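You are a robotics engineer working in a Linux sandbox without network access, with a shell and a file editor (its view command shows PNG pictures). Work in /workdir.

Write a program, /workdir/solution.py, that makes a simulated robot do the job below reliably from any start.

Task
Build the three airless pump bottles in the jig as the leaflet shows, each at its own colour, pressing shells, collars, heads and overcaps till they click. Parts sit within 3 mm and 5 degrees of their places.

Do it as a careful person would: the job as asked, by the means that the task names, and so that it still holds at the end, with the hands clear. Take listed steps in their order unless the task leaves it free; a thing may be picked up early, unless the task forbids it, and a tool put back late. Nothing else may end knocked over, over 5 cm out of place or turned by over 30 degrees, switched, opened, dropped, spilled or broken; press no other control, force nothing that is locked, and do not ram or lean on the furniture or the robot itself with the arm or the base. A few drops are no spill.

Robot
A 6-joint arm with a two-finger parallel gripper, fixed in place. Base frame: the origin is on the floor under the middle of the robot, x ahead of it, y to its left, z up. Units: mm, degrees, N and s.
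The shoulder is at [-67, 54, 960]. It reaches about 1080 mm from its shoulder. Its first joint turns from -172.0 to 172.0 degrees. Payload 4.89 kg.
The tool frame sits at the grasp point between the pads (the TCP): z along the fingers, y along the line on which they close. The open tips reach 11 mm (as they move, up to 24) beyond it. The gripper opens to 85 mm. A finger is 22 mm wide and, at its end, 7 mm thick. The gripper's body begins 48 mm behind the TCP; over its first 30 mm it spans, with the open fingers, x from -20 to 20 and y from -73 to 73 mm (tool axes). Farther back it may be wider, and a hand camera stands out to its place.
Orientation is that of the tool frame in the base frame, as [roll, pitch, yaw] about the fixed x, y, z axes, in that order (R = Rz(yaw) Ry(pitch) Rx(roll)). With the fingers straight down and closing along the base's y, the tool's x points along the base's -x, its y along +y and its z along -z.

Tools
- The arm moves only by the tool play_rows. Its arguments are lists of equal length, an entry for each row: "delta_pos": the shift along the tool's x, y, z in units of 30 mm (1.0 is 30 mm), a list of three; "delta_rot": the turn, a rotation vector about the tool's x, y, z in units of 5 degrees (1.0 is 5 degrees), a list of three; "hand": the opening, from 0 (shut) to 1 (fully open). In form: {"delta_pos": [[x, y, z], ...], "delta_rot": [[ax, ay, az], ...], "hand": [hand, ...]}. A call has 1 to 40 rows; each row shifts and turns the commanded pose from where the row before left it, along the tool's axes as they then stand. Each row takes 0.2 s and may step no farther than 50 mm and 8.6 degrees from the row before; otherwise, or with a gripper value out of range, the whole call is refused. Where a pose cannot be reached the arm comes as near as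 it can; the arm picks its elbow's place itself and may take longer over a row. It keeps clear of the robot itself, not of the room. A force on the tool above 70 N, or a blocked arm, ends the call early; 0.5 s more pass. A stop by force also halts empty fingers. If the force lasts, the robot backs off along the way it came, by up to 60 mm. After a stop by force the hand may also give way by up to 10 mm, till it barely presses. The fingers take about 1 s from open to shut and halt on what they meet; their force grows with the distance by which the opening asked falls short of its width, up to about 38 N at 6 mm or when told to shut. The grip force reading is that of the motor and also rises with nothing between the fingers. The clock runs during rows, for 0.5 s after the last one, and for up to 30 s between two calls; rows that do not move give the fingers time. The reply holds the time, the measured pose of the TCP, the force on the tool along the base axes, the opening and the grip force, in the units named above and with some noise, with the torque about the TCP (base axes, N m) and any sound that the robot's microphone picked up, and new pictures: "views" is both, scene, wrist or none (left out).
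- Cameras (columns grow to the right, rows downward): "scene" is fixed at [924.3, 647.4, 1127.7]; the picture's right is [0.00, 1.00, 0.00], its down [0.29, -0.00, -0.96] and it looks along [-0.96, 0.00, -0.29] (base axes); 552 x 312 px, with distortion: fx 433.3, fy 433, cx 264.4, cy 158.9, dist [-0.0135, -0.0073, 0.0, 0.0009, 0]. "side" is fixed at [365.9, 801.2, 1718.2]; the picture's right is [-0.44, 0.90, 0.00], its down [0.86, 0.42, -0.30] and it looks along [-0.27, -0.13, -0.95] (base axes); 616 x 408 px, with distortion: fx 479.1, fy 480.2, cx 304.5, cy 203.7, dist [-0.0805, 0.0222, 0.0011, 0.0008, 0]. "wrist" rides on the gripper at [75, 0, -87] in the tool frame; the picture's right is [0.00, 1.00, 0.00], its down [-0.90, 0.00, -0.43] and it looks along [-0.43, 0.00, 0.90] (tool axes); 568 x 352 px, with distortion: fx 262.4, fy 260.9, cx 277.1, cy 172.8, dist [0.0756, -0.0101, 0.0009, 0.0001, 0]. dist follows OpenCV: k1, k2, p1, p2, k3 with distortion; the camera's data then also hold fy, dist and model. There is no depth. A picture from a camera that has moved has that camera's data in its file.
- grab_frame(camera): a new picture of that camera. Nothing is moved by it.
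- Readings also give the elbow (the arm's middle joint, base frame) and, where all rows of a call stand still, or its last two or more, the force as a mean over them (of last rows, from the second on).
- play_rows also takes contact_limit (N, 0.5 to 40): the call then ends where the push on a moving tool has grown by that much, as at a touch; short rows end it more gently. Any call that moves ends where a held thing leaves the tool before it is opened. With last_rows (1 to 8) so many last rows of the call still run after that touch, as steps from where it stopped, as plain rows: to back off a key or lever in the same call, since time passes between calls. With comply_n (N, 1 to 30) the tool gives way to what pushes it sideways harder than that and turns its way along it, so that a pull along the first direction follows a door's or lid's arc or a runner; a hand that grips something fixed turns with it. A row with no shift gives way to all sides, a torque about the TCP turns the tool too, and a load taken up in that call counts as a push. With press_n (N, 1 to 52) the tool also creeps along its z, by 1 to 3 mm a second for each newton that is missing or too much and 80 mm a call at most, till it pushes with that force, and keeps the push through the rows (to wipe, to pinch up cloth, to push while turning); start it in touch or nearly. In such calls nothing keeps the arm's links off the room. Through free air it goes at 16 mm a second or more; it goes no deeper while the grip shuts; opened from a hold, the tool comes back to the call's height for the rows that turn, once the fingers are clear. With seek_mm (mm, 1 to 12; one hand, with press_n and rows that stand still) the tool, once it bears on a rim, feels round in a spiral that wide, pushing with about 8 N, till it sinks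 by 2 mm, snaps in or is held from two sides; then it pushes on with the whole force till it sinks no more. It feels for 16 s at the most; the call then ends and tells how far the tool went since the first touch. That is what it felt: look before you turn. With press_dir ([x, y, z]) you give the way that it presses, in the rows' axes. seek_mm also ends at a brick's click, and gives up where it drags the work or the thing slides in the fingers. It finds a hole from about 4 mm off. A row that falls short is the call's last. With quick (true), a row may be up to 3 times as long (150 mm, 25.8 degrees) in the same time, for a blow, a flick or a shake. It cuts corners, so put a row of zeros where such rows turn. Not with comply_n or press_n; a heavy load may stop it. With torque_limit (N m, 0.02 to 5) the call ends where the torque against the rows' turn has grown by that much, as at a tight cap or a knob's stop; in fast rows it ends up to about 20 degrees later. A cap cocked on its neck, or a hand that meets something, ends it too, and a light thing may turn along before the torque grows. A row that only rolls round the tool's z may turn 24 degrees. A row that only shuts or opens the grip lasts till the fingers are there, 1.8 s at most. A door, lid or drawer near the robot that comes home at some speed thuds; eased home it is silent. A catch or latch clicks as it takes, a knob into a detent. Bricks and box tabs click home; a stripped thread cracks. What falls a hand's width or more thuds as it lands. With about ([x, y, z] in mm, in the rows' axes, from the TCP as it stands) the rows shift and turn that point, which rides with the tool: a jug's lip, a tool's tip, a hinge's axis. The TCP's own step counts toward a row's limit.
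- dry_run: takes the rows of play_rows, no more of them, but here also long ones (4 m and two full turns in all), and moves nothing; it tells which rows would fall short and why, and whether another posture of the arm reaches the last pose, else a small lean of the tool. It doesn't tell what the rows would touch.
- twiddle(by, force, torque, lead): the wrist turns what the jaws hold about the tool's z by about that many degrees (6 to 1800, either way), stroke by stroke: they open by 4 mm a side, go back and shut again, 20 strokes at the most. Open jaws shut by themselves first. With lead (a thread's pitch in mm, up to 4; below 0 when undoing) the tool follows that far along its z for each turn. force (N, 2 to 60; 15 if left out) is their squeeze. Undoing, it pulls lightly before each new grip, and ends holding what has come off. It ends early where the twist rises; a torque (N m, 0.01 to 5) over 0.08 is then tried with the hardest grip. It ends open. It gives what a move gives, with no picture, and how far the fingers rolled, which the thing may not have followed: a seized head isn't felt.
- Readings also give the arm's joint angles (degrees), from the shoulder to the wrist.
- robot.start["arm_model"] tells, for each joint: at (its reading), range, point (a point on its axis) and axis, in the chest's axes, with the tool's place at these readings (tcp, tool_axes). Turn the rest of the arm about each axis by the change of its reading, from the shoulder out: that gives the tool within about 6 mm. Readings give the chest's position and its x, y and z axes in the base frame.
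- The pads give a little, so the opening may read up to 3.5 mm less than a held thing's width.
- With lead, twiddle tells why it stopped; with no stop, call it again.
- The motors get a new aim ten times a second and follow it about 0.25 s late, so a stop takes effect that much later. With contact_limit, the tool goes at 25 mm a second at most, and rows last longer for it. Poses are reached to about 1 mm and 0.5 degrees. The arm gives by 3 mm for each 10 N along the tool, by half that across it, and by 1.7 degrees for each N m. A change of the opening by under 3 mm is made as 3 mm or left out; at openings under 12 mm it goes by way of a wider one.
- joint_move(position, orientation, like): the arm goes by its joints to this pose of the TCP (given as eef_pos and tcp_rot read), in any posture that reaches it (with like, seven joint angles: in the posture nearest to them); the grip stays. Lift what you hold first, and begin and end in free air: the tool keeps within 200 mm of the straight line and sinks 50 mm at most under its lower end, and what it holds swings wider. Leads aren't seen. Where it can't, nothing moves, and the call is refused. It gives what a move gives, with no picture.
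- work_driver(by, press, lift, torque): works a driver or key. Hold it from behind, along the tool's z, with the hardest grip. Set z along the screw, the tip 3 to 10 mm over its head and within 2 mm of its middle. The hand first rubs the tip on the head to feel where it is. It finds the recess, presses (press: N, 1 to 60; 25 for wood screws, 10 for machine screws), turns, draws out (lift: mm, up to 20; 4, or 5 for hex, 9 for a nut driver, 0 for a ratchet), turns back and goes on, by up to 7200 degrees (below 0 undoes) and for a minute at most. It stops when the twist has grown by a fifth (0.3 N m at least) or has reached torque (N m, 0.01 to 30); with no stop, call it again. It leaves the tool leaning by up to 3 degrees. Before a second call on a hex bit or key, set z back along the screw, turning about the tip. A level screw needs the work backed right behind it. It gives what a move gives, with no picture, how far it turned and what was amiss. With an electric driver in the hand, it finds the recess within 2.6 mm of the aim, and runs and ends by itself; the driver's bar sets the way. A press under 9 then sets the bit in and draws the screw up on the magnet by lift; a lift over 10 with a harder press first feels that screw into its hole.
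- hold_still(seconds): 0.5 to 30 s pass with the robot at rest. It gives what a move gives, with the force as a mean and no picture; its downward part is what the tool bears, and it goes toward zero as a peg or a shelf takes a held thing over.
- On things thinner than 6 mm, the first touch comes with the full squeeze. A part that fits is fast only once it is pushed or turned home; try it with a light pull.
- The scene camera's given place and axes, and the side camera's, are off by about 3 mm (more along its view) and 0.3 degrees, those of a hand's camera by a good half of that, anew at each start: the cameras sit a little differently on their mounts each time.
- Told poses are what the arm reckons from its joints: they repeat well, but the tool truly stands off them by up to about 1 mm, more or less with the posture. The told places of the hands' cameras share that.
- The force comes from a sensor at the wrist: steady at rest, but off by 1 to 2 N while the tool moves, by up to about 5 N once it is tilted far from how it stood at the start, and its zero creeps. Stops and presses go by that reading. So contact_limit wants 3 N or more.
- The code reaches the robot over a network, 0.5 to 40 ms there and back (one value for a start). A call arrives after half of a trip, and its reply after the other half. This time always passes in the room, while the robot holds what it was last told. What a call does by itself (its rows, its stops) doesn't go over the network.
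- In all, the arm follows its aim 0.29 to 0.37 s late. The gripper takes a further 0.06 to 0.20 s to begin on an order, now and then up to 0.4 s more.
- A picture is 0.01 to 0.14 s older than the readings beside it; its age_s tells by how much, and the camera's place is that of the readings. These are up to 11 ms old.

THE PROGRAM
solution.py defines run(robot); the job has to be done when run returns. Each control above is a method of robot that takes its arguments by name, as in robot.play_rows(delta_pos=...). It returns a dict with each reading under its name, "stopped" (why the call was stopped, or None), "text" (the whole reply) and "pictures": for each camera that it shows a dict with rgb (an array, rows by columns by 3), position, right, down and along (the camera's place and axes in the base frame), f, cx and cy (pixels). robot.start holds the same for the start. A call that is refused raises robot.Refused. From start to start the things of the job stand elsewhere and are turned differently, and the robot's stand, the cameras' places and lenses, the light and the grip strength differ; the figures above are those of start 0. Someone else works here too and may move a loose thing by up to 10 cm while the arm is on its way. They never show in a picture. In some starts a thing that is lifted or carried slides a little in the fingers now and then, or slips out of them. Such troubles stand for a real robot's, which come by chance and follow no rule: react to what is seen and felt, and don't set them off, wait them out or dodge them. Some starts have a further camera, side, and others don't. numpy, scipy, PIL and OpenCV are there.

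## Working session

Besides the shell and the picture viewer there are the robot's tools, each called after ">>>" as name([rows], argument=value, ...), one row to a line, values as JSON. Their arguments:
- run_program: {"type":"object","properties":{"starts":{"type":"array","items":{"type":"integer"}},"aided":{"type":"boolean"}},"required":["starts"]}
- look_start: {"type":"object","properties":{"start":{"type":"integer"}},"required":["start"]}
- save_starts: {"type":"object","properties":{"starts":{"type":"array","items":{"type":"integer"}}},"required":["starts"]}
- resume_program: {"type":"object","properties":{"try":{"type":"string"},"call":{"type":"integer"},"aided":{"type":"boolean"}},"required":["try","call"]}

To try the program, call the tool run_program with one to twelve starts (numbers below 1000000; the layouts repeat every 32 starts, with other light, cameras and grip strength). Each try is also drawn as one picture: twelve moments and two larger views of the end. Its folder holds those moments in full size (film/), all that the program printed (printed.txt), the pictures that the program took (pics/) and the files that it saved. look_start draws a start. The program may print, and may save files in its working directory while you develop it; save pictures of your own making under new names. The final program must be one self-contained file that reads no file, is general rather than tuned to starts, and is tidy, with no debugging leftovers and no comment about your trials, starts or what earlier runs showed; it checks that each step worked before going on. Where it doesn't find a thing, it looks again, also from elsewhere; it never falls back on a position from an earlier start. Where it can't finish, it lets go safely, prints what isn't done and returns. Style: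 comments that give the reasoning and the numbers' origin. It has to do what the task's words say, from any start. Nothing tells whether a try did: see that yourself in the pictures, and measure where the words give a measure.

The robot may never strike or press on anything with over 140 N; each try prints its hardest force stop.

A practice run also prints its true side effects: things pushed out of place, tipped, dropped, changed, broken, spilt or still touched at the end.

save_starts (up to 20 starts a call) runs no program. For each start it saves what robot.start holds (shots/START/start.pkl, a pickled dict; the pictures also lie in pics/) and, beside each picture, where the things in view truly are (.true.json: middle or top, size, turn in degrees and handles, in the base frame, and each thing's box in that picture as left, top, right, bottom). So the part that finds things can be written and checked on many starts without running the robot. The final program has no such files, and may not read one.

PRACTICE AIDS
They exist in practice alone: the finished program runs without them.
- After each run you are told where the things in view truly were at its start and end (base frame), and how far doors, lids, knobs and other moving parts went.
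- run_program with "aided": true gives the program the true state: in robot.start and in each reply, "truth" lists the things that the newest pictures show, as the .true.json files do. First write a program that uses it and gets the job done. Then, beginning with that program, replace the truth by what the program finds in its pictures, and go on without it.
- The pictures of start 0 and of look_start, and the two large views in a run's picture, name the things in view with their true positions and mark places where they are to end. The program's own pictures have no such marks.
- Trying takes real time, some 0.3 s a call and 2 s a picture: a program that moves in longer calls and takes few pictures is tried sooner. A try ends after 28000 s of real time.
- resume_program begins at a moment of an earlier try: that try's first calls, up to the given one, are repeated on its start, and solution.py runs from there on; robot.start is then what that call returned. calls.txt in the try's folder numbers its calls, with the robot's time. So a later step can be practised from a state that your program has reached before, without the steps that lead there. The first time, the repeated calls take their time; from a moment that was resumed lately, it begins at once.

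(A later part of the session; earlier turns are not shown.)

```bash
cd /workdir; cat src/b_view.py; cat dev/lib0.py; cat dev/t_jig.py; cat dev/build.sh; cat dev/mont.py
```

```text
# --------------------------------------------------------------------------
# Pictures
# --------------------------------------------------------------------------

# Hue of each colour in the plane (log R/G, log B/G) about grey, and its spread.
HUES = {"pink": (8.0, 24.0), "teal": (183.0, 28.0), "purple": (58.0, 24.0)}


def ramp(x, low, high):
    return np.clip((x - low) / (high - low), 0, 1)


def sample(image, uv):
    """Bilinear values at pixel places (..., 2); zero outside the picture."""
    flat = np.ascontiguousarray(uv, np.float32).reshape(-1, 2)
    rows = np.concatenate([flat, np.zeros((-len(flat) % 256, 2), np.float32)]).reshape(-1, 256, 2)
    values = cv2.remap(image, rows, None, cv2.INTER_LINEAR)
    return values.reshape((-1,) + image.shape[2:])[:len(flat)].reshape(uv.shape[:-1] + image.shape[2:])


class View:
    """A picture with its camera, and what each pixel's colour says."""

    def __init__(self, picture, hand=None):
        """hand: the TCP's position, orientation and opening, for a wrist picture."""
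        rgb = np.asarray(picture["rgb"], np.float32)
        self.shape = rgb.shape[:2]
        self.f = np.array([picture["f"], picture.get("fy", picture["f"])], np.float32)
        self.centre = np.array([picture["cx"], picture["cy"]], np.float32)
        self.dist = np.asarray(picture.get("dist", np.zeros(5)), np.float32)
        self.told = (np.asarray(picture["position"], float),
                     np.array([picture["right"], picture["down"], picture["along"]], float))
        self.hand = hand
        self.correct(np.zeros(6))

        self.clear = np.ones(self.shape, np.float32)      # 0 where the fingers hide the room
        self.clear[[0, 1, -2, -1]] = self.clear[:, [0, 1, -2, -1]] = 0
        if hand is not None:
            p, R, opening = hand
            for low, high in finger_boxes(opening)[[0, 1, 2, 4, 5, 6]]:
                corners = grid(*zip(low, high))
                self.clear[self.outline([corners @ R.T + p], grow=3)] = 0

        # Most of any picture is mat, table or floor, so its median is the light's grey.
        smooth = cv2.GaussianBlur(rgb, (0, 0), 0.7)
        log = np.log(smooth + 12)
        tint = log[..., [0, 2]] - log[..., 1:2]
        plain = (self.clear > 0) & (smooth[..., 1] > 30) & (np.abs(tint).max(2) < 0.45)
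        grey = np.median(tint[plain], axis=0) if plain.any() else np.zeros(2, np.float32)
        tint -= grey
        hue, strength = np.degrees(np.arctan2(tint[..., 1], tint[..., 0])), np.hypot(tint[..., 0], tint[..., 1])
        self.colour = {name: (ramp(strength, 0.10, 0.24) * ramp(-np.abs(wrap(hue - at)), -spread - 6, -spread + 4))
                       .astype(np.float32) for name, (at, spread) in HUES.items()}
        self.light = smooth.mean(2)
        # Edges are sought in brightness and, counted more, in colour: shadows have none.
        r, g, b = np.moveaxis(cv2.GaussianBlur(rgb, (0, 0), 0.5) * np.exp([-grey[0], 0, -grey[1]]), 2, 0)
        self.shades = np.dstack([(r + g + b) / 3, 1.5 * (r - g), 1.5 * (b - g)]).astype(np.float32)

    def correct(self, error):
        """Applies the mount's error: a shift and a turn, both in the camera's axes."""
        position, axes = self.told
        self.position, self.axes = position + error[:3] @ axes, turn(error[3:]).T @ axes

    def project(self, points):
        local = (points - self.position.astype(points.dtype)) @ self.axes.T.astype(points.dtype)
        depth = np.maximum(local[..., 2], 1.0)
        x, y = np.clip(local[..., 0] / depth, -1.6, 1.6), np.clip(local[..., 1] / depth, -1.6, 1.6)
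        k1, k2, p1, p2 = self.dist[:4]
        r2 = np.minimum(x * x + y * y, 2.0)
        scale = 1 + r2 * (k1 + k2 * r2) + 2 * (p1 * y + p2 * x)
        return np.stack([x * scale + p2 * r2, y * scale + p1 * r2], -1) * self.f + self.centre

    def rays(self, uv):
        K = np.array([[self.f[0], 0, self.centre[0]], [0, self.f[1], self.centre[1]], [0, 0, 1]])
        xy = cv2.undistortPoints(np.asarray(uv, float).reshape(-1, 1, 2), K, self.dist)[:, 0]
        return unit(np.c_[xy, np.ones(len(xy))] @ self.axes)

    def sees(self, points):
        return sample(self.clear, self.project(np.asarray(points, float))) > 0.99

    def outline(self, solids, grow=0):
        """Mask of the pixels that convex solids, given by their corners, cover."""
        mask = np.zeros(self.shape, np.uint8)
        for corners in solids:
            if ((corners - self.position) @ self.axes[2]).min() > 5:
                hull = cv2.convexHull(np.round(self.project(corners) * 16).astype(np.int32))
                cv2.fillConvexPoly(mask, hull, 1, shift=4)
        if grow:
            disc = cv2.getStructuringElement(cv2.MORPH_ELLIPSE, (2 * abs(grow) + 1,) * 2)
            mask = (cv2.dilate if grow > 0 else cv2.erode)(mask, disc)
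        return mask > 0

    def find_edges(self, points, tangents, reach):
        """Looks across each model edge, up to reach pixels either way, for the picture's.
        Gives the pixel found, the normal, how far off it lies, and its weight (0 to 1)."""
        uv = self.project(points)
        along = unit(self.project(points + 0.2 * tangents) - uv)
        normal = np.c_[-along[:, 1], along[:, 0]]
        steps = np.arange(-np.ceil(2 * reach) - 3, np.ceil(2 * reach) + 4) / 2
        line = uv[:, None] + steps[:, None] * normal[:, None]
        shades = sum(sample(self.shades, line + k * along[:, None]) for k in (-1, 0, 1)) / 3
        slope = np.linalg.norm(shades[:, 2:] - shades[:, :-2], axis=2)
        # Grain and shading grow with brightness, so a dark part's faint edges count too.
        level = 3.0 + 0.04 * shades[:, 2:-2, 0]
        before, here, after = slope[:, :-2], slope[:, 1:-1], slope[:, 2:]
        steps = steps[2:-2]
        merit = np.sqrt(here / level) * np.exp(-(steps / reach) ** 2) * ((here >= before) & (here > after))
        pick = np.arange(len(uv)), merit.argmax(1)
        a, b, c = before[pick], here[pick], after[pick]
        off = steps[pick[1]] + np.clip(0.25 * (a - c) / np.minimum(a - 2 * b + c, -1e-6), -0.25, 0.25)
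        weight = ramp(b / level[pick], 0.6, 2.0) * (merit[pick] > 0)
        return uv + off[:, None] * normal, normal, off, weight


# --------------------------------------------------------------------------
# The jig
# --------------------------------------------------------------------------

def ring(radius, z, count):
    """Points of a level circle, and its tangents."""
    spokes = heading(np.arange(count) * 360.0 / count)
    return radius * spokes + z * UP, np.cross(UP, spokes)


def rectangle(xs, ys, spacing=3.0):
    """Points along the sides of a level rectangle, and their tangents."""
    corners = np.array([[xs[0], ys[0], 0], [xs[1], ys[0], 0], [xs[1], ys[1], 0], [xs[0], ys[1], 0]])
    points, tangents = [], []
    for a, b in zip(corners, np.roll(corners, -1, 0)):
        at = np.arange(spacing, np.linalg.norm(b - a) - spacing / 2, spacing)
        points.append(a + at[:, None] * unit(b - a))
        tangents.append(np.tile(unit(b - a), (len(at), 1)))
    return np.vstack(points), np.vstack(tangents)


class Jig:
    def __init__(self, origin, yaw):
        self.origin, self.yaw, self.R = np.array(origin, float), yaw, turn([0, 0, yaw])
        self.mat_z = self.origin[2] - JIG_HEIGHT

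    def to_base(self, local):
        return np.asarray(local, float) @ self.R.T + self.origin

    def to_local(self, points):
        return (points - self.origin) @ self.R

    def pocket(self, colour):
        return self.to_base([POCKET_X[colour], 0, -POCKET_DEPTH])

    def corners(self):
        return self.to_base(grid(JIG_X, JIG_Y, (-JIG_HEIGHT, 0)))

    def label(self, colour):
        return self.to_base(grid(LABEL_X, LABEL_Y, [0]) + [POCKET_X[colour], 0, 0])

    @staticmethod
    def edges():
        """The printed labels and the top's outline; a pocket's rim is bevelled and blurs."""
        sides = [rectangle(JIG_X, JIG_Y, 5.0)] + [rectangle(np.add(LABEL_X, x), LABEL_Y) for x in POCKET_X.values()]
        return np.vstack([s[0] for s in sides]), np.vstack([s[1] for s in sides])

    def likeness(self, view):
        """0 to 1: three labels in their colours on a bare plate that is brighter than the mat."""
        score = 1.0
        for name, x in POCKET_X.items():
            patch = self.to_base(grid(x + np.linspace(-21, 21, 15), np.linspace(-38, -27, 4), [0]))
            score = min(score, sample(view.colour[name], view.project(patch)).mean() / 0.6)
        plate = self.to_base(grid([-110, -44, -36, 36, 44, 110], np.linspace(-36, 22, 8), [0]))
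        around = self.to_base(np.vstack([grid(np.linspace(-110, 110, 12), [-62, 44], [0])]))
        plate, around = view.project(plate), view.project(around)
        coloured = sample(sum(view.colour.values()), plate).mean()
        contrast = np.median(sample(view.light, plate)) / (np.median(sample(view.light, around)) + 1)
        return score * (1 - ramp(coloured, 0.15, 0.4)) * ramp(contrast, 1.1, 1.5)


def spot_jig(view):
    """The jig in one picture, or None: three labels in an evenly spaced row.  Their known
    spacing gives the distance, so the leaflet's small drawings of it come out too far away."""
    slopes = []
    for name in COLOURS:
        mask = cv2.morphologyEx((view.colour[name] > 0.5).astype(np.uint8), cv2.MORPH_CLOSE, np.ones((3, 3)))
        _, _, stats, middles = cv2.connectedComponentsWithStats(mask)
        middles = middles[1:][stats[1:, cv2.CC_STAT_AREA] >= 20]
        if not len(middles):
            return None
        rays = view.rays(middles)
        rays = rays[rays[:, 2] < -0.25]
        slopes.append(rays / -rays[:, 2:])
    best, best_score = None, 0.5
    for pink, teal, purple in itertools.product(*slopes):
        drop = (POCKET_X["purple"] - POCKET_X["pink"]) / max(np.linalg.norm(purple - pink), 1e-6)
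        below_shoulder = HUB[2] - (view.position[2] - drop)
        if 0 < below_shoulder < 450 and np.linalg.norm(teal - (pink + purple) / 2) * drop < 7:
            yaw = azimuth_of(purple - pink)
            jig = Jig(view.position + teal * drop - heading(yaw + 90) * np.mean(LABEL_Y), yaw)
            score = jig.likeness(view)
            if score > best_score:
                best, best_score = jig, score
    return best


def fit_jig(jig, views, error, calibrate):
    """Fits the jig's edges in all views and, with calibrate, the camera's mount as well.
    Gives the jig, the mount's error and the share of edges that were met."""
    points, tangents = Jig.edges()
    x = np.r_[jig.origin, jig.yaw, error]
    # The mount is told to be off by about 2 mm and 0.2 degrees.
    stiffness = np.repeat([0.5, 5.0], 3) * (1 if calibrate else 1000)
    expected = np.zeros(6) if calibrate else error

    def place(x):
        for view in views:
            view.correct(x[4:])
        return Jig(x[:3], x[3])

    for reach in (5, 4, 3, 2, 1.5, 1.5):
        jig, found = place(x), []
        for view in views:
            uv, normal, off, weight = view.find_edges(jig.to_base(points), tangents @ jig.R.T, reach)
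            found.append((uv, normal, weight * view.sees(jig.to_base(points)), off))

        def misfit(x):
            world = place(x).to_base(points)
            return np.concatenate([weight * ((view.project(world) - uv) * normal).sum(1)
                                   for view, (uv, normal, weight, _) in zip(views, found)]
                                  + [0.3 * (x[4:] - expected) * stiffness])

        x = least_squares(misfit, x, loss="cauchy", f_scale=reach / 4, x_scale="jac", max_nfev=8).x
    jig = place(x)
    seen = sum(view.sees(jig.to_base(points)).sum() for view in views)
    return jig, x[4:], sum((weight * (np.abs(off) < 1)).sum() for _, _, weight, off in found) / max(seen, 1)

import numpy as np, pickle, os
from scipy.spatial.transform import Rotation as Rot
np.set_printoptions(precision=2,suppress=True,linewidth=200)
UP=np.array([0,0,1.])
def unit(v): v=np.asarray(v,float); return v/np.linalg.norm(v)
def rv(v): return Rot.from_rotvec(v).as_matrix()
def tool(az,tilt=0.):
    """camera side (tool x) towards azimuth az; tilt>0 lifts the camera side (fingers point towards az)"""
    a,t=np.radians([az,tilt]); h=np.array([np.cos(a),np.sin(a),0])
    z=-UP*np.cos(t)+h*np.sin(t); x=h*np.cos(t)+UP*np.sin(t)
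    return np.column_stack([x,np.cross(z,x),z])
def ik(p,R):
    z=R[:,2]; W=np.asarray(p,float)-242*z-[60,0,960]
    r=np.hypot(W[0],W[1])
    if r<140: return None
    q1=np.arctan2(W[1],W[0])-np.arcsin(134/r)
    u=np.array([np.cos(q1),np.sin(q1),0]); n=np.array([-u[1],u[0],0])
    d=unit(-np.cross(n,z)); q6=np.arccos(np.clip(z@n,-1,1))
    b=np.arctan2(d@u,d[2]); P=W-100*d; px,pz=P@u,P[2]
    c=(px*px+pz*pz-425**2-392**2)/(2*425*392)
    if abs(c)>1: return None
    q4=np.arccos(c); q2=np.arctan2(px,pz)-np.arctan2(392*np.sin(q4),425+392*c)
    q5=q2+q4+np.pi/2-b
    q7=np.arctan2(R[:,0]@np.cross(z,-d),R[:,0]@-d)
    return np.degrees([q1,q2,0,q4,q5,q6,q7])
class Arm:
    def __init__(s,robot):
        s.r=robot; s.hand=1.; s.take(robot.start); s.p,s.R=s.mp.copy(),s.mR.copy(); s.n=0
        s.hand=1. if robot.start['width']>84 else 0.
    def take(s,o):
        s.o=o
        if 'eef_pos' in o:
            s.mp=np.array(o['eef_pos'],float); s.mR=Rot.from_euler('xyz',o['tcp_rot'],degrees=True).as_matrix()
        return o
    def rows(s,poses,hand=None,**kw):
        if hand is not None: s.hand=hand
        dp,dr=[],[]; p,R=s.p,s.R
        for q,Q in poses:
            dp.append((R.T@(q-p)/30).tolist()); dr.append((Rot.from_matrix(R.T@Q).as_rotvec(degrees=True)/5).tolist()); p,R=q,Q
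        o=s.r.play_rows(delta_pos=dp,delta_rot=dr,hand=[s.hand]*len(dp),**kw)
        s.take(o); s.p,s.R=np.array(p),R
        if o['stopped']: s.p,s.R=s.mp.copy(),s.mR.copy()
        return o
    def line(s,p,R=None,step=40,rest=1,**kw):
        p=np.array(p,float); R=s.R if R is None else R
        w=Rot.from_matrix(R@s.R.T).as_rotvec()
        n=int(max(1,np.ceil(np.linalg.norm(p-s.p)/step),np.ceil(np.degrees(np.linalg.norm(w))/8)))
        ps=[(s.p+(p-s.p)*k/n,rv(w*k/n)@s.R) for k in range(1,n+1)]+[(p,R)]*rest
        while len(ps)>40:
            s.rows(ps[:40]); ps=ps[40:]
        return s.rows(ps,**kw)
    def say(s,tag=''):
        o=s.o
        print(tag,'t',o['time'],'p',s.mp,'err',s.mp-s.p,'rerr',Rot.from_matrix(s.mR@s.R.T).as_rotvec(degrees=True),'F',o['ft_force'],'T',o['ft_torque'],'w',o['width'],o['grasp_force'],o['stopped'])
CAM=np.array([75,0,-87.])
def look_pose(target,az,tilt,dist):
    R=tool(az,tilt); along=R@unit([-0.4285,0,0.9036])
    return np.array(target)-along*dist-R@CAM,R
def truth(robot,*names):
    o=robot.grab_frame(camera='wrist')
    for t in o['truth']:
        if any(n in t['name'] for n in names): print('    TRUE',t['name'],t['centre'],'tilt',t['tilt'],'yaw',t['yaw'],t['foot_top_z'])
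    return {t['name']:np.array(t['centre'],float) for t in o['truth']}
def extra(o):
    std=('time','eef_pos','tcp_rot','ft_','width','grasp_force','joint','elbow','chest')
    return ' | '.join(l for l in o['text'].split('\n') if not l.startswith(std))
def say(s,tag=''):
    o=s.o; print(tag,'t',o['time'],'p',s.mp,'err',s.mp-s.p,'F',o['ft_force'],'T',o['ft_torque'],'w',o['width'],o['grasp_force'],extra(o)[:170])
Arm.say=say
import pickle,numpy as np,time
from core import *
np.set_printoptions(precision=1,suppress=True,linewidth=200)
rng=np.random.default_rng(0)
for k in range(2000):
    q=rng.uniform(JOINT_LOW,JOINT_HIGH); p,R,_=arm_at(q); q2=joints_for(p,R)
    if q2 is not None and abs(q-q2).max()>1e-3:
        p2,R2,_=arm_at(q2); assert abs(p-p2).max()<1e-3 and abs(R-R2).max()<1e-5
import json,glob
for s in range(32):
    d=pickle.load(open(f'/workdir/shots/{s}/start.pkl','rb'))
    R=Rotation.from_euler('xyz',d['tcp_rot'],degrees=True).as_matrix()
    assert abs(joints_for(np.array(d['eef_pos']),R)-np.delete(d['joint angles'],2)).max()<.4
    V={k:View(p,(np.array(d['eef_pos']),R,85) if k=='wrist' else None) for k,p in d['pictures'].items()}
    J={k:spot_jig(v) for k,v in V.items()}
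    v=V['scene']; uv=np.argwhere(v.colour['purple']>.8)[:,::-1]; r=v.rays(uv); r=r[r[:,2]<-.1]; P=v.position+r*((HUB[2]-180-v.position[2])/r[:,2:])
    j=J['side']
    if j is None: print(s,'none'); continue
    j,_,sh=fit_jig(j,[V['side']],np.zeros(6),False); 
    # on the known plane
    r=j.origin-V['side'].position; o=V['side'].position+r*(768-V['side'].position[2])/r[2]; j=Jig(o,j.yaw)
    print(s,{k:None if x is None else x.origin for k,x in J.items()},'reach',[int(np.hypot(*(j.pocket(c)-HUB)[:2])) for c in COLOURS],'skew %d'%wrap(j.yaw+90-azimuth_of(j.origin-HUB)),'guess',j.to_local(np.median(P,0))[:2])
#!/bin/bash
cd /workdir; cat src/[a-y]_*.py > dev/core.py
import sys,cv2,numpy as np
# usage: mont.py out cols scale files...
out,cols,sc=sys.argv[1],int(sys.argv[2]),float(sys.argv[3]); ims=[]
for f in sys.argv[4:]:
    a=cv2.imread(f); a=cv2.resize(a,None,fx=sc,fy=sc,interpolation=cv2.INTER_CUBIC if sc>=1 else cv2.INTER_AREA)
    cv2.putText(a,f.split('/')[-1][:-4],(4,16),0,.5,(0,255,255),1); ims.append(a)
h,w=max(i.shape[0] for i in ims),max(i.shape[1] for i in ims)
M=np.zeros((h*((len(ims)+cols-1)//cols),w*cols,3),np.uint8)
for k,i in enumerate(ims): M[k//cols*h:k//cols*h+i.shape[0],k%cols*w:k%cols*w+i.shape[1]]=i
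cv2.imwrite(out,M)
```

```bash
cd /workdir; cat solution.py; ls start0 start0/pics; ls runs/008_start0; cat shots/0/pics/000_wrist.true.json | head -c 3000
```

```text
import sys,os
sys.path.insert(0,'/workdir/dev')
from lib0 import *
def run(robot):
    a=Arm(robot); a.hand=45/85; J0=np.array([37.8,817.6,0])
    def settle(p,R):
        for k in range(4):
            e=p-a.mp
            if np.hypot(*e[:2])<.4: break
            a.line(a.p+e*[.8,.8,0],rest=0)
    def move(name,grip,z0,z1,R=tool(-47),R2=None,off=(0,0,0),F=0,open_=60,J=J0,watch=None):
        R2=R if R2 is None else R2
        T=truth(robot,name); c=T[name]; p=np.array([c[0],c[1],748+grip])+off
        a.line([a.p[0],a.p[1],960]); a.line([p[0],p[1],960],R,hand=open_/85); a.line(p+[0,0,50]); a.line(p,step=15); settle(p,R); a.say(name+' at')
        a.line(a.p,hand=0.,rest=4,views='wrist'); a.say('gripped'); truth(robot,name)
        a.line(p+[0,0,30],step=15); a.line([p[0],p[1],960]); a.line([J[0],J[1],960],R2); 
        a.line([J[0],J[1],z0]); settle(np.array([J[0],J[1],z0]),R2); a.say('over'); truth(robot,name)
        z=a.p[2]
        while z>z1:
            z-=2.5; a.line([a.p[0],a.p[1],z],rest=0); o=a.o; print('     z %.1f'%z,a.mp,o['ft_force'],extra(o)[:100])
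            if a.o['ft_force'][2]>F or a.o['stopped']: break
        truth(robot,name)
        a.line(a.p*[1,1,0]+a.mp*[0,0,1]); a.line(a.p,hand=open_/85,rest=3); a.say('open'); a.line([J[0],J[1],960],views='both'); truth(robot,name,'teal bottle')
    R=tool(-47)
    a.line([J0[0],J0[1],935],R,hand=0.,rest=4)
    z=926
    while z>860:
        z-=4; a.line([J0[0],J0[1],z],rest=0); o=a.o; print('     z %.1f'%z,a.mp,o['ft_force'],extra(o)[:100])
        if o['ft_force'][2]>25: break
    a.line([J0[0],J0[1],935],hand=1.,views='wrist'); truth(robot,'medium')
    move('teal pump collar',27,852+27,832+27-22,F=37,open_=55)
    move('teal pump head',26,872+26,860+26-22,F=37,open_=45)
start0:
pics

start0/pics:
000_scene.json
000_scene.png
000_side.json
000_side.png
000_wrist.json
000_wrist.png
calls.txt
film
film.png
pics
printed.txt
solution.py
{"time_s": 0.0, "things": [{"name": "pink bottle foot", "centre": [141.0, 661.0, 759.0], "size": [36.0, 36.0, 22.0], "yaw": 45.0, "tilt": 0, "foot_top_z": [748.0, 770.0], "box": [322, 73, 348, 99]}, {"name": "short refill", "centre": [13.0, 905.0, 776.0], "size": [27.0, 27.0, 56.0], "yaw": -28.0, "tilt": 0, "foot_top_z": [748.0, 804.0]}, {"name": "teal bottle foot", "centre": [194.0, 715.0, 759.0], "size": [36.0, 36.0, 22.0], "yaw": 45.0, "tilt": 0, "foot_top_z": [748.0, 770.0], "box": [353, 109, 379, 134]}, {"name": "medium refill", "centre": [-14.0, 856.0, 782.0], "size": [27.0, 27.0, 68.0], "yaw": -10.0, "tilt": 0, "foot_top_z": [748.0, 816.0]}, {"name": "purple bottle foot", "centre": [131.0, 582.0, 759.0], "size": [36.0, 36.0, 22.0], "yaw": 14.0, "tilt": 0, "foot_top_z": [748.0, 770.0], "box": [270, 66, 295, 93]}, {"name": "long refill", "centre": [-191.0, 567.0, 792.0], "size": [27.0, 27.0, 88.0], "yaw": -139.0, "tilt": 0, "foot_top_z":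 [748.0, 836.0]}, {"name": "pink outer shell", "centre": [-150.0, 604.0, 766.0], "size": [36.0, 36.0, 52.0], "yaw": 99.0, "tilt": 90, "foot_top_z": [748.0, 784.0]}, {"name": "pink pump collar", "centre": [249.0, 745.0, 767.0], "size": [36.0, 36.0, 38.0], "yaw": -136.0, "tilt": 0, "foot_top_z": [748.0, 786.0], "box": [366, 142, 393, 166]}, {"name": "pink pump head", "centre": [141.0, 783.0, 756.0], "size": [24.0, 24.0, 16.0], "yaw": 161.0, "tilt": 0, "foot_top_z": [748.0, 764.0], "box": [407, 75, 430, 94]}, {"name": "pink overcap", "centre": [-52.0, 531.0, 763.0], "size": [36.0, 36.0, 31.0], "yaw": -98.0, "tilt": 0, "foot_top_z": [748.0, 779.0]}, {"name": "teal outer shell", "centre": [-39.0, 673.0, 766.0], "size": [36.0, 36.0, 64.0], "yaw": 132.0, "tilt": 90, "foot_top_z": [748.0, 784.0]}, {"name": "teal pump collar", "centre": [60.0, 689.0, 767.0], "size": [36.0, 36.0, 38.0], "yaw": -9.0, "tilt": 0, "foot_top_z": [748.0, 786.0], "box": [347, 4, 380, 38]}, {"name": "teal pump head", "centre": [112.0, 720.0, 756.0], "size": [24.0, 24.0, 16.0], "yaw": 71.0, "tilt": 0, "foot_top_z": [748.0, 764.0], "box": [367, 55, 389, 75]}, {"name": "teal overcap", "centre": [255.0, 906.0, 763.0], "size": [36.0, 36.0, 31.0], "yaw": 172.0, "tilt": 0, "foot_top_z": [748.0, 779.0], "box": [464, 145, 502, 172]}, {"name": "purple outer shell", "centre": [-110.0, 709.0, 766.0], "size": [36.0, 36.0, 84.0], "yaw": 49.0, "tilt": 90, "foot_top_z": [748.0, 784.0]}, {"name": "purple pump collar", "centre": [194.0, 822.0, 767.0], "size": [36.0, 36.0, 38.0], "yaw": 45.0, "tilt": 0, "foot_top_z": [748.0, 786.0], "box": [421, 107, 455, 135]}]}
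```

View /workdir/start0/pics/000_side.png

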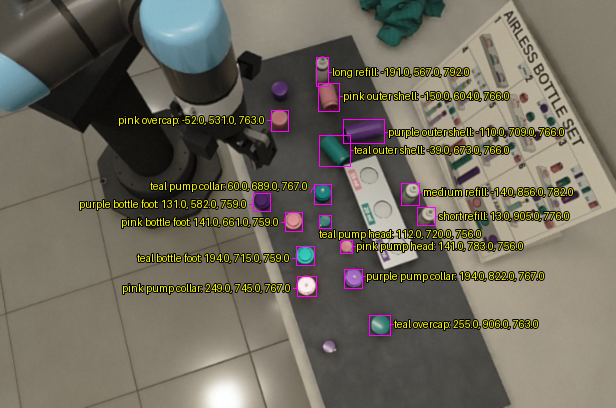

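View /workdir/runs/008_start0/film.png

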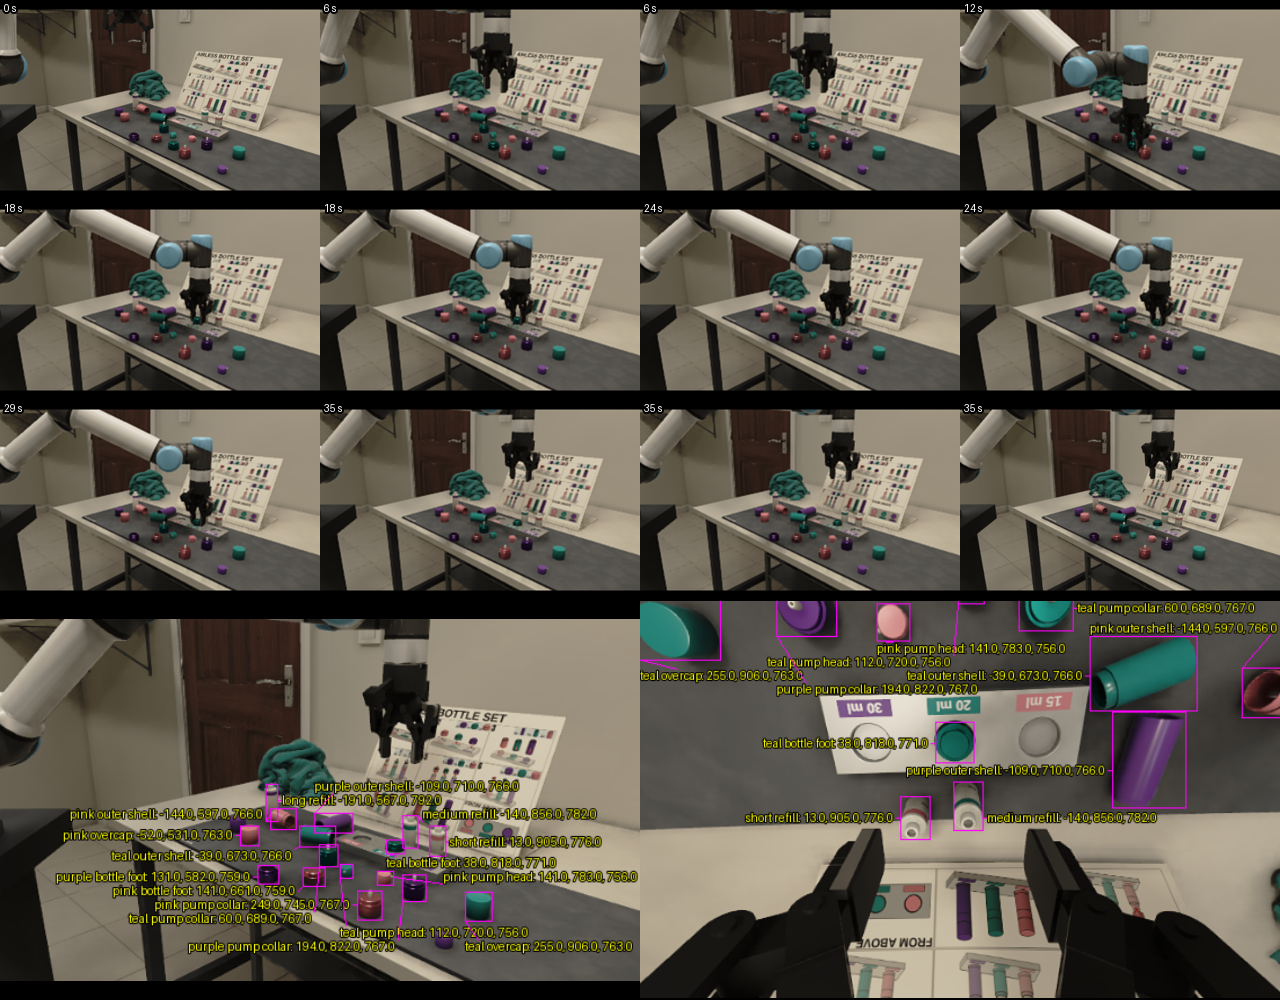

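```bash
cd /workdir; ls v; ls runs/006_start0/pics | head -80; ls pics
```

```text
a.png
b.png
scene.png
side.png
wrist.png
000_scene.json
000_scene.png
000_side.json
000_side.png
000_wrist.json
000_wrist.png
004_wrist.json
004_wrist.png
007_wrist.json
007_wrist.png
011_wrist.json
011_wrist.png
015_wrist.json
015_wrist.png
019_wrist.json
019_wrist.png
023_wrist.json
023_wrist.png
027_wrist.json
027_wrist.png
030_wrist.json
030_wrist.png
034_wrist.json
034_wrist.png
038_wrist.json
038_wrist.png
042_wrist.json
042_wrist.png
046_wrist.json
046_wrist.png
049_wrist.json
049_wrist.png
053_wrist.json
053_wrist.png
057_wrist.json
057_wrist.png
061_wrist.json
061_wrist.png
065_wrist.json
065_wrist.png
069_wrist.json
069_wrist.png
073_wrist.json
073_wrist.png
077_wrist.json
077_wrist.png
080_wrist.json
080_wrist.png
084_wrist.json
084_wrist.png
```

```bash
cd /workdir; python3 dev/mont.py v/a.png 3 1 runs/006_start0/pics/0{04,07,11,15,19,23,27,30,34,38,42,46}_wrist.png; python3 dev/mont.py v/b.png 3 1 runs/006_start0/pics/0{49,53,57,61,65,69,73,77,80,84}_wrist.png; cat runs/006_start0/solution.py; ls runs/005_start0/pics
```

```text
import sys,os
sys.path.insert(0,'/workdir/dev')
from lib0 import *
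def run(robot):
    a=Arm(robot); T={t['name']:np.array(t['centre']) for t in robot.start['truth']}
    shots=[]
    def see(name,tg,views):
        for az,tilt,d in views:
            p,R=look_pose(tg,az,tilt,d); 
            if ik(p,R) is None: print('no',name); continue
            a.line([a.p[0],a.p[1],max(a.p[2],880)],rest=0); a.line([p[0],p[1],max(p[2],880)],R,rest=0)
            o=a.line(p,R,rest=2,views='wrist'); a.say(name)
            shots.append((name,o))
    see('foot',T['purple bottle foot'],[(-47,0,140),(-47,-40,160)])
    see('foot',T['pink bottle foot'],[(-47,25,150),(-47,-40,160)])
    see('collar',T['pink pump collar'],[(-47,0,150),(-47,-40,160),(-47,25,160)])
    see('head',T['pink pump head'],[(-47,0,160),(-47,25,160)])
    see('cap',T['pink overcap'],[(-47,0,150),(-47,-40,160)])
    see('refill',T['long refill'],[(-47,0,190),(-90,-45,170)])
    see('shell',T['teal outer shell'],[(-47,25,160),(-47,0,160),(40,0,160)])
    see('shell',T['pink outer shell'],[(10,-20,170)])
    see('jig',(36,818,764),[(-47,0,200),(-47,25,220),(-140,0,200),(40,0,200),(110,0,200),(170,0,200)])
    pickle.dump(shots,open('shots.pkl','wb'))
000_scene.json
000_scene.png
000_side.json
000_side.png
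000_wrist.json
000_wrist.png
001_wrist.json
001_wrist.png
002_wrist.json
002_wrist.png
004_wrist.json
004_wrist.png
005_wrist.json
005_wrist.png
006_wrist.json
006_wrist.png
008_wrist.json
008_wrist.png
009_wrist.json
009_wrist.png
010_wrist.json
010_wrist.png
011_wrist.json
011_wrist.png
```

View /workdir/v/a.png

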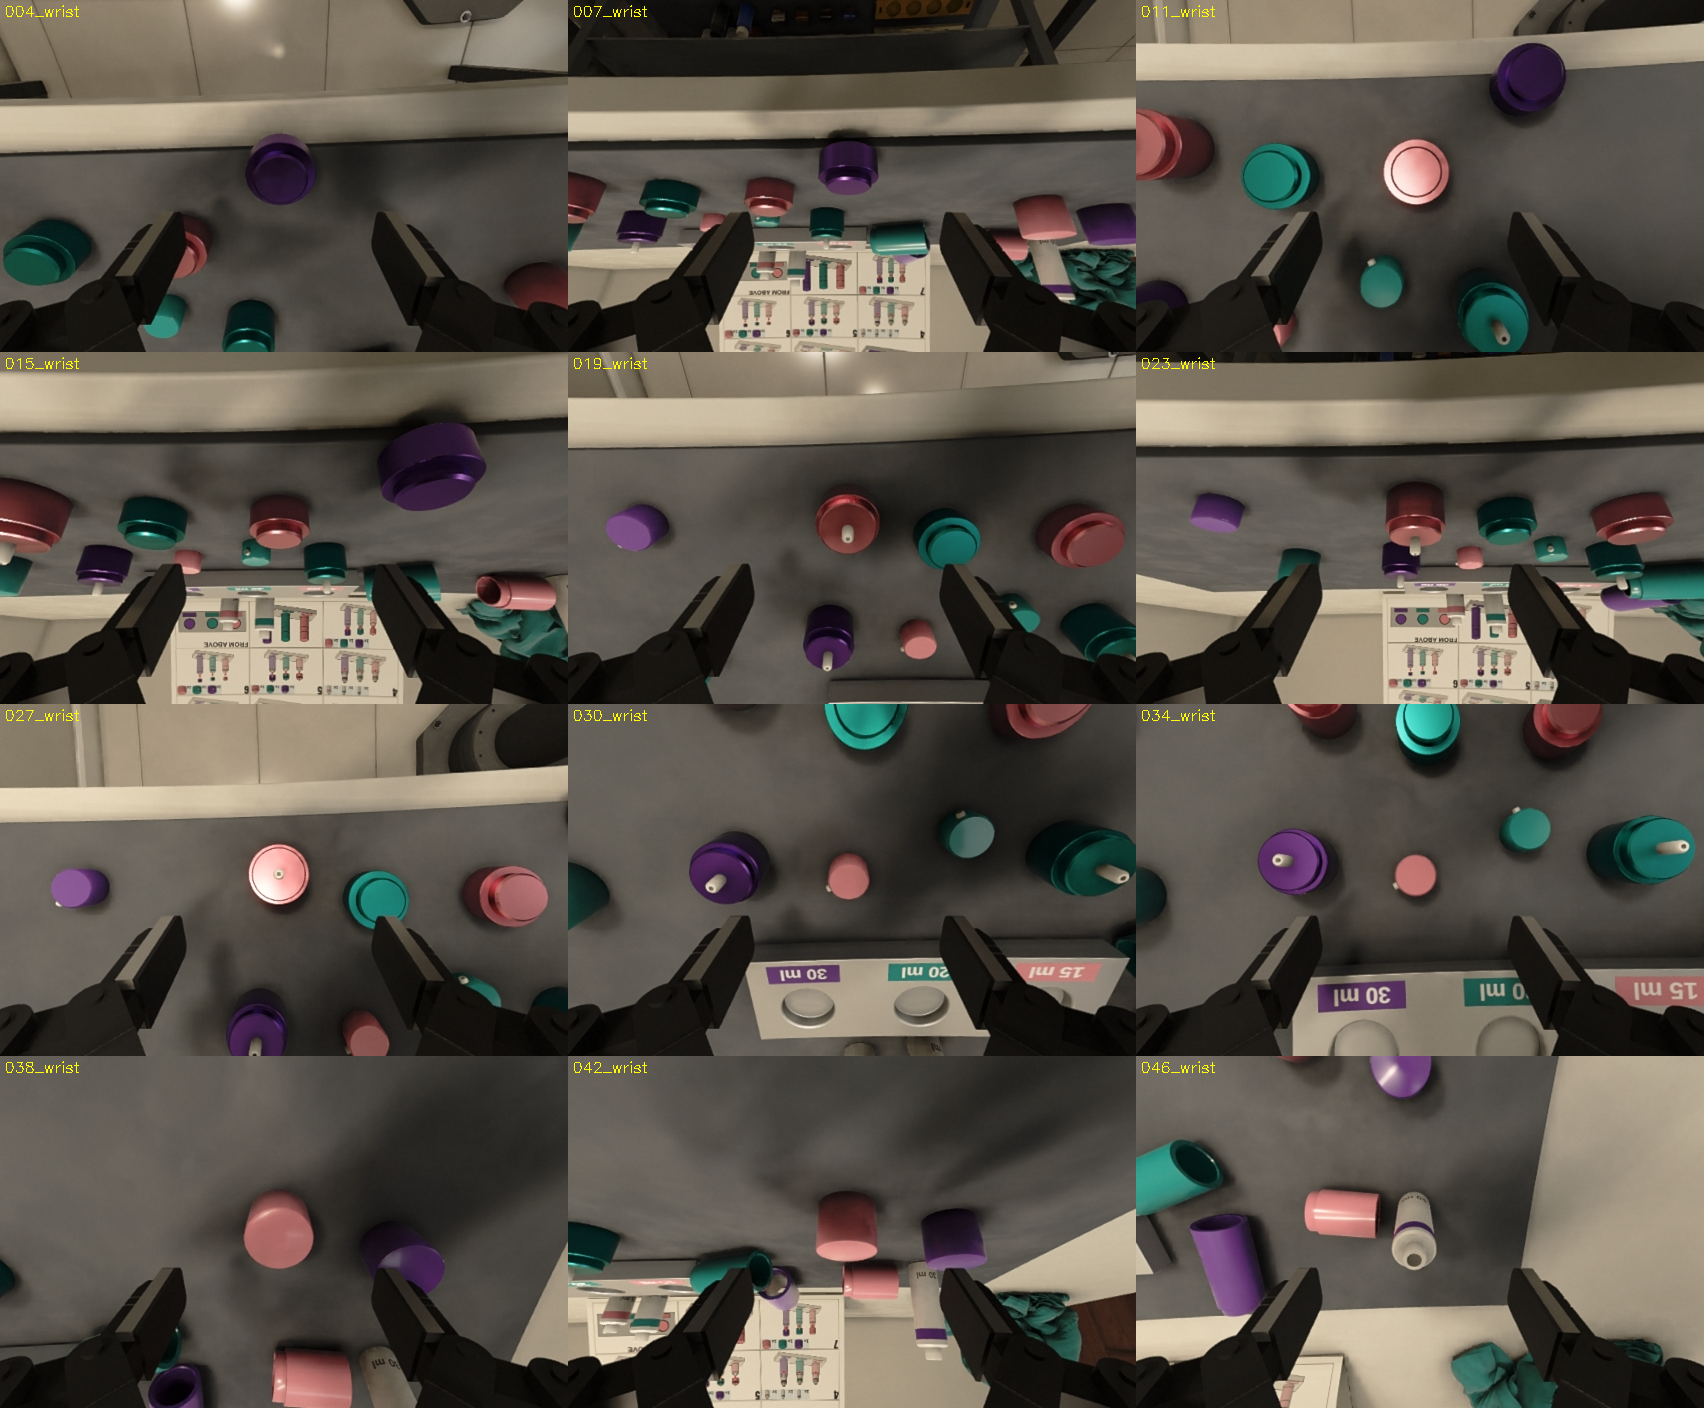

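View /workdir/v/b.png

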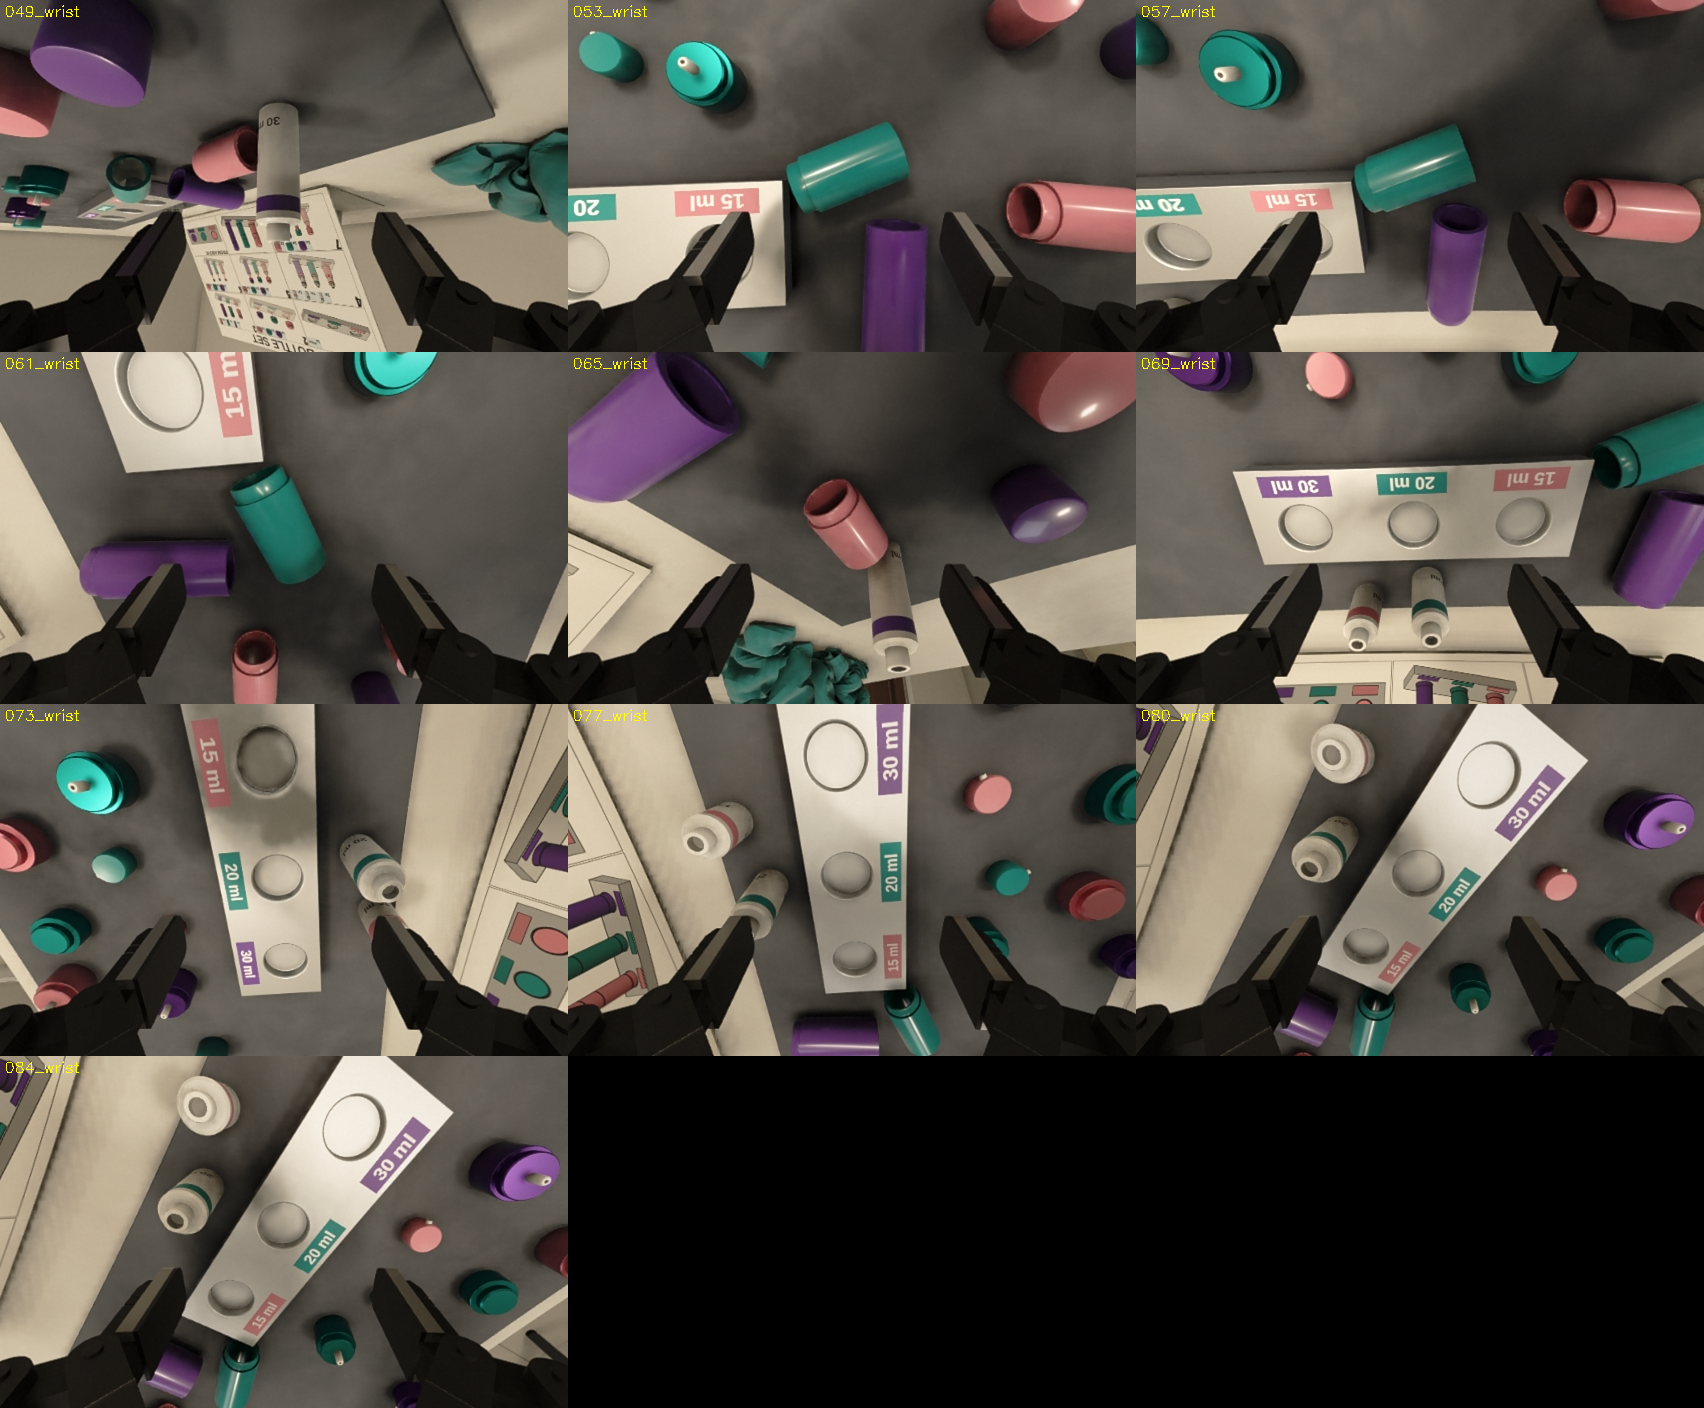

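```bash
cd /workdir; cut -c1-190 runs/010_start0/printed.txt | head -90
```

```text
     z 922.0 [ 38.1 818.7 924.5] [-0.5, 0.1, 3.7] 
     z 918.0 [ 37.8 818.6 924.2] [-0.4, 0.6, 10.8] 
     z 914.0 [ 38.  819.  919.9] [0.0, -0.1, 10.9] 
     z 910.0 [ 38.  818.7 915.9] [0.0, 0.3, 11.2] 
     z 906.0 [ 37.5 818.5 912. ] [0.3, -0.1, 10.8] 
     z 902.0 [ 37.7 818.8 908. ] [-0.1, 0.3, 10.7] 
     z 898.0 [ 37.8 819.2 904. ] [-0.4, -0.1, 10.3] 
     z 894.0 [ 38.  818.7 899.6] [-0.3, 0.3, 10.9] 
     z 890.0 [ 38.1 818.8 895.7] [-0.5, -0.2, 11.0] 
     z 886.0 [ 37.5 818.6 891.7] [-0.1, -0.2, 10.9] 
     z 882.0 [ 37.7 818.6 888.3] [-0.6, 0.2, 11.2] 
     z 878.0 [ 37.7 818.6 884.6] [-0.1, 0.0, 11.2] 
     z 874.0 [ 38.  818.9 880. ] [-0.4, 0.2, 11.2] 
     z 870.0 [ 38.1 818.5 876.2] [-0.5, 0.0, 11.1] 
     z 866.0 [ 38.2 819.3 873.4] [-0.3, -0.6, 13.5] 
     z 862.0 [ 37.8 819.4 873.2] [0.3, -1.0, 19.9] 
     z 858.0 [ 38.  820.1 873.2] [-0.3, -1.7, 26.9] 
    TRUE medium refill [38.0, 818.0, 816.0] tilt 0 yaw -10.0 [782.0, 850.0]
    TRUE teal pump collar [60.0, 689.0, 767.0] tilt 0 yaw -9.0 [748.0, 786.0]
teal pump collar at t 128.4 p [ 60.  689.2 775. ] err [0.  0.2 0. ] F [0.0, 0.1, 0.4] T [-0.03, 0.01, 0.02] w 54.8 0.0 
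gripped t 130.7 p [ 60.  689.2 775.1] err [0.  0.2 0.1] F [0.0, 0.2, 0.5] T [-0.03, 0.0, 0.01] w 36.0 36.5 mean force: [0.02, 0.21, 0.43]
    TRUE teal pump collar [60.0, 690.0, 767.0] tilt 0 yaw -9.0 [748.0, 786.0]
over t 140.5 p [ 37.3 817.1 878.7] err [-0.5   0.22 -0.3 ] F [-0.3, 0.1, -0.4] T [-0.03, -0.03, 0.03] w 36.0 36.4 
    TRUE teal pump collar [37.0, 817.0, 871.0] tilt 0 yaw -9.0 [852.0, 890.0]
     z 876.5 [ 37.2 816.9 876.5] [0.1, 0.4, -0.4] 
     z 874.0 [ 37.5 817.2 874.1] [-0.5, 0.3, -0.3] 
     z 871.5 [ 37.5 817.2 871.6] [-0.5, 0.4, -0.8] 
     z 869.0 [ 37.5 817.3 868.9] [-0.3, 0.4, -0.3] 
     z 866.5 [ 37.2 817.1 866.5] [-0.6, 0.0, 0.3] 
     z 864.0 [ 37.4 817.2 863.2] [-0.4, 0.2, -0.2] 
     z 861.5 [ 37.4 817.4 861.6] [-0.8, 0.1, 0.3] 
     z 859.0 [ 37.5 817.4 860. ] [-0.6, -0.1, 3.0] 
     z 856.5 [ 37.6 817.6 859.9] [-0.5, 0.1, 6.0] 
     z 854.0 [ 37.8 818.1 859.9] [-0.6, -0.9, 11.2] 
     z 851.5 [ 37.9 818.1 859.7] [-0.6, -0.6, 14.8] 
     z 849.0 [ 37.6 818.2 858.8] [-0.5, -1.3, 17.0] heard: snap
     z 846.5 [ 37.6 818.5 858.7] [-0.5, -1.6, 22.3] 
     z 844.0 [ 37.7 819.  857.6] [-1.0, -1.8, 24.3] 
     z 841.5 [ 37.4 818.9 855.6] [-1.1, -2.9, 25.8] 
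     z 839.0 [ 37.5 818.7 854.1] [-0.9, -2.6, 27.4] 
     z 836.5 [ 37.4 819.1 853.9] [-0.9, -3.6, 30.9] 
    TRUE teal pump collar [37.0, 819.0, 851.0] tilt 0 yaw -6.0 [831.0, 870.0]
open t 159.0 p [ 37.2 817.2 853.4] err [-0.6   0.32 -0.5 ] F [0.0, -0.4, 0.5] T [0.06, 0.01, 0.02] w 55.4 0.0 mean force: [-0.14, -0.2, 0.6]
    TRUE teal bottle foot [38.0, 818.0, 771.0] tilt 0 yaw 47.0 [760.0, 782.0]
    TRUE teal pump collar [38.0, 818.0, 851.0] tilt 0 yaw -6.0 [832.0, 870.0]
    TRUE teal pump head [112.0, 720.0, 756.0] tilt 0 yaw 71.0 [748.0, 764.0]
teal pump head at t 168.6 p [111.9 719.7 774.3] err [-0.58  0.74  0.3 ] F [-0.2, 0.3, 1.0] T [-0.04, -0.04, 0.03] w 44.9 0.0 
gripped t 170.9 p [112.8 719.7 774.7] err [0.32 0.74 0.7 ] F [-0.6, 0.2, 0.7] T [-0.04, -0.1, 0.02] w 24.1 37.8 mean force: [-0.61, 0.12, 0.75]
    TRUE teal pump head [113.0, 721.0, 756.0] tilt 0 yaw 71.0 [748.0, 764.0]
over t 179.8 p [ 37.6 817.9 897.9] err [-0.52  0.7  -0.1 ] F [-0.2, -0.2, -0.3] T [0.04, -0.04, 0.01] w 24.1 38.2 
    TRUE teal pump head [37.0, 818.0, 879.0] tilt 0 yaw 71.0 [871.0, 887.0]
     z 895.5 [ 37.9 817.7 895.6] [-0.1, -0.3, 0.2] 
     z 893.0 [ 37.9 817.8 893.2] [-0.4, -0.1, 0.2] 
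     z 890.5 [ 37.9 817.8 891.7] [-0.3, -0.3, 1.9] 
     z 888.0 [ 38.  818.  891.5] [-0.3, -0.2, 5.6] 
     z 885.5 [ 38.3 818.4 891.3] [-0.2, -0.7, 10.9] 
     z 883.0 [ 38.4 818.3 891.2] [-0.2, -0.9, 14.1] 
     z 880.5 [ 38.5 818.4 891.1] [-0.3, -0.8, 17.6] 
     z 878.0 [ 38.2 818.8 890.1] [-0.2, -1.4, 22.0] heard: snap
     z 875.5 [ 38.  819.  889.2] [-0.3, -1.5, 24.0] 
     z 873.0 [ 38.1 819.4 887.4] [-0.4, -1.5, 26.4] 
     z 870.5 [ 37.8 819.3 885.8] [-0.5, -1.9, 28.1] 
     z 868.0 [ 37.7 819.5 885.7] [0.0, -2.2, 30.6] 
     z 865.5 [ 37.6 818.8 883.8] [-0.4, -1.6, 32.8] 
     z 863.0 [ 37.6 819.1 883.8] [-0.2, -2.7, 36.0] 
    TRUE teal pump head [37.0, 820.0, 871.0] tilt 1 yaw 64.0 [863.0, 879.0]
open t 195.5 p [ 37.3 817.3 884.3] err [-0.82  0.1   0.5 ] F [-0.2, 0.2, 0.3] T [-0.03, -0.01, 0.02] w 44.9 0.1 mean force: [-0.07, 0.31, 0.62]
    TRUE teal bottle foot [38.0, 818.0, 771.0] tilt 0 yaw 45.0 [760.0, 782.0]
    TRUE teal pump head [38.0, 818.0, 872.0] tilt 0 yaw 64.0 [864.0, 880.0]
```

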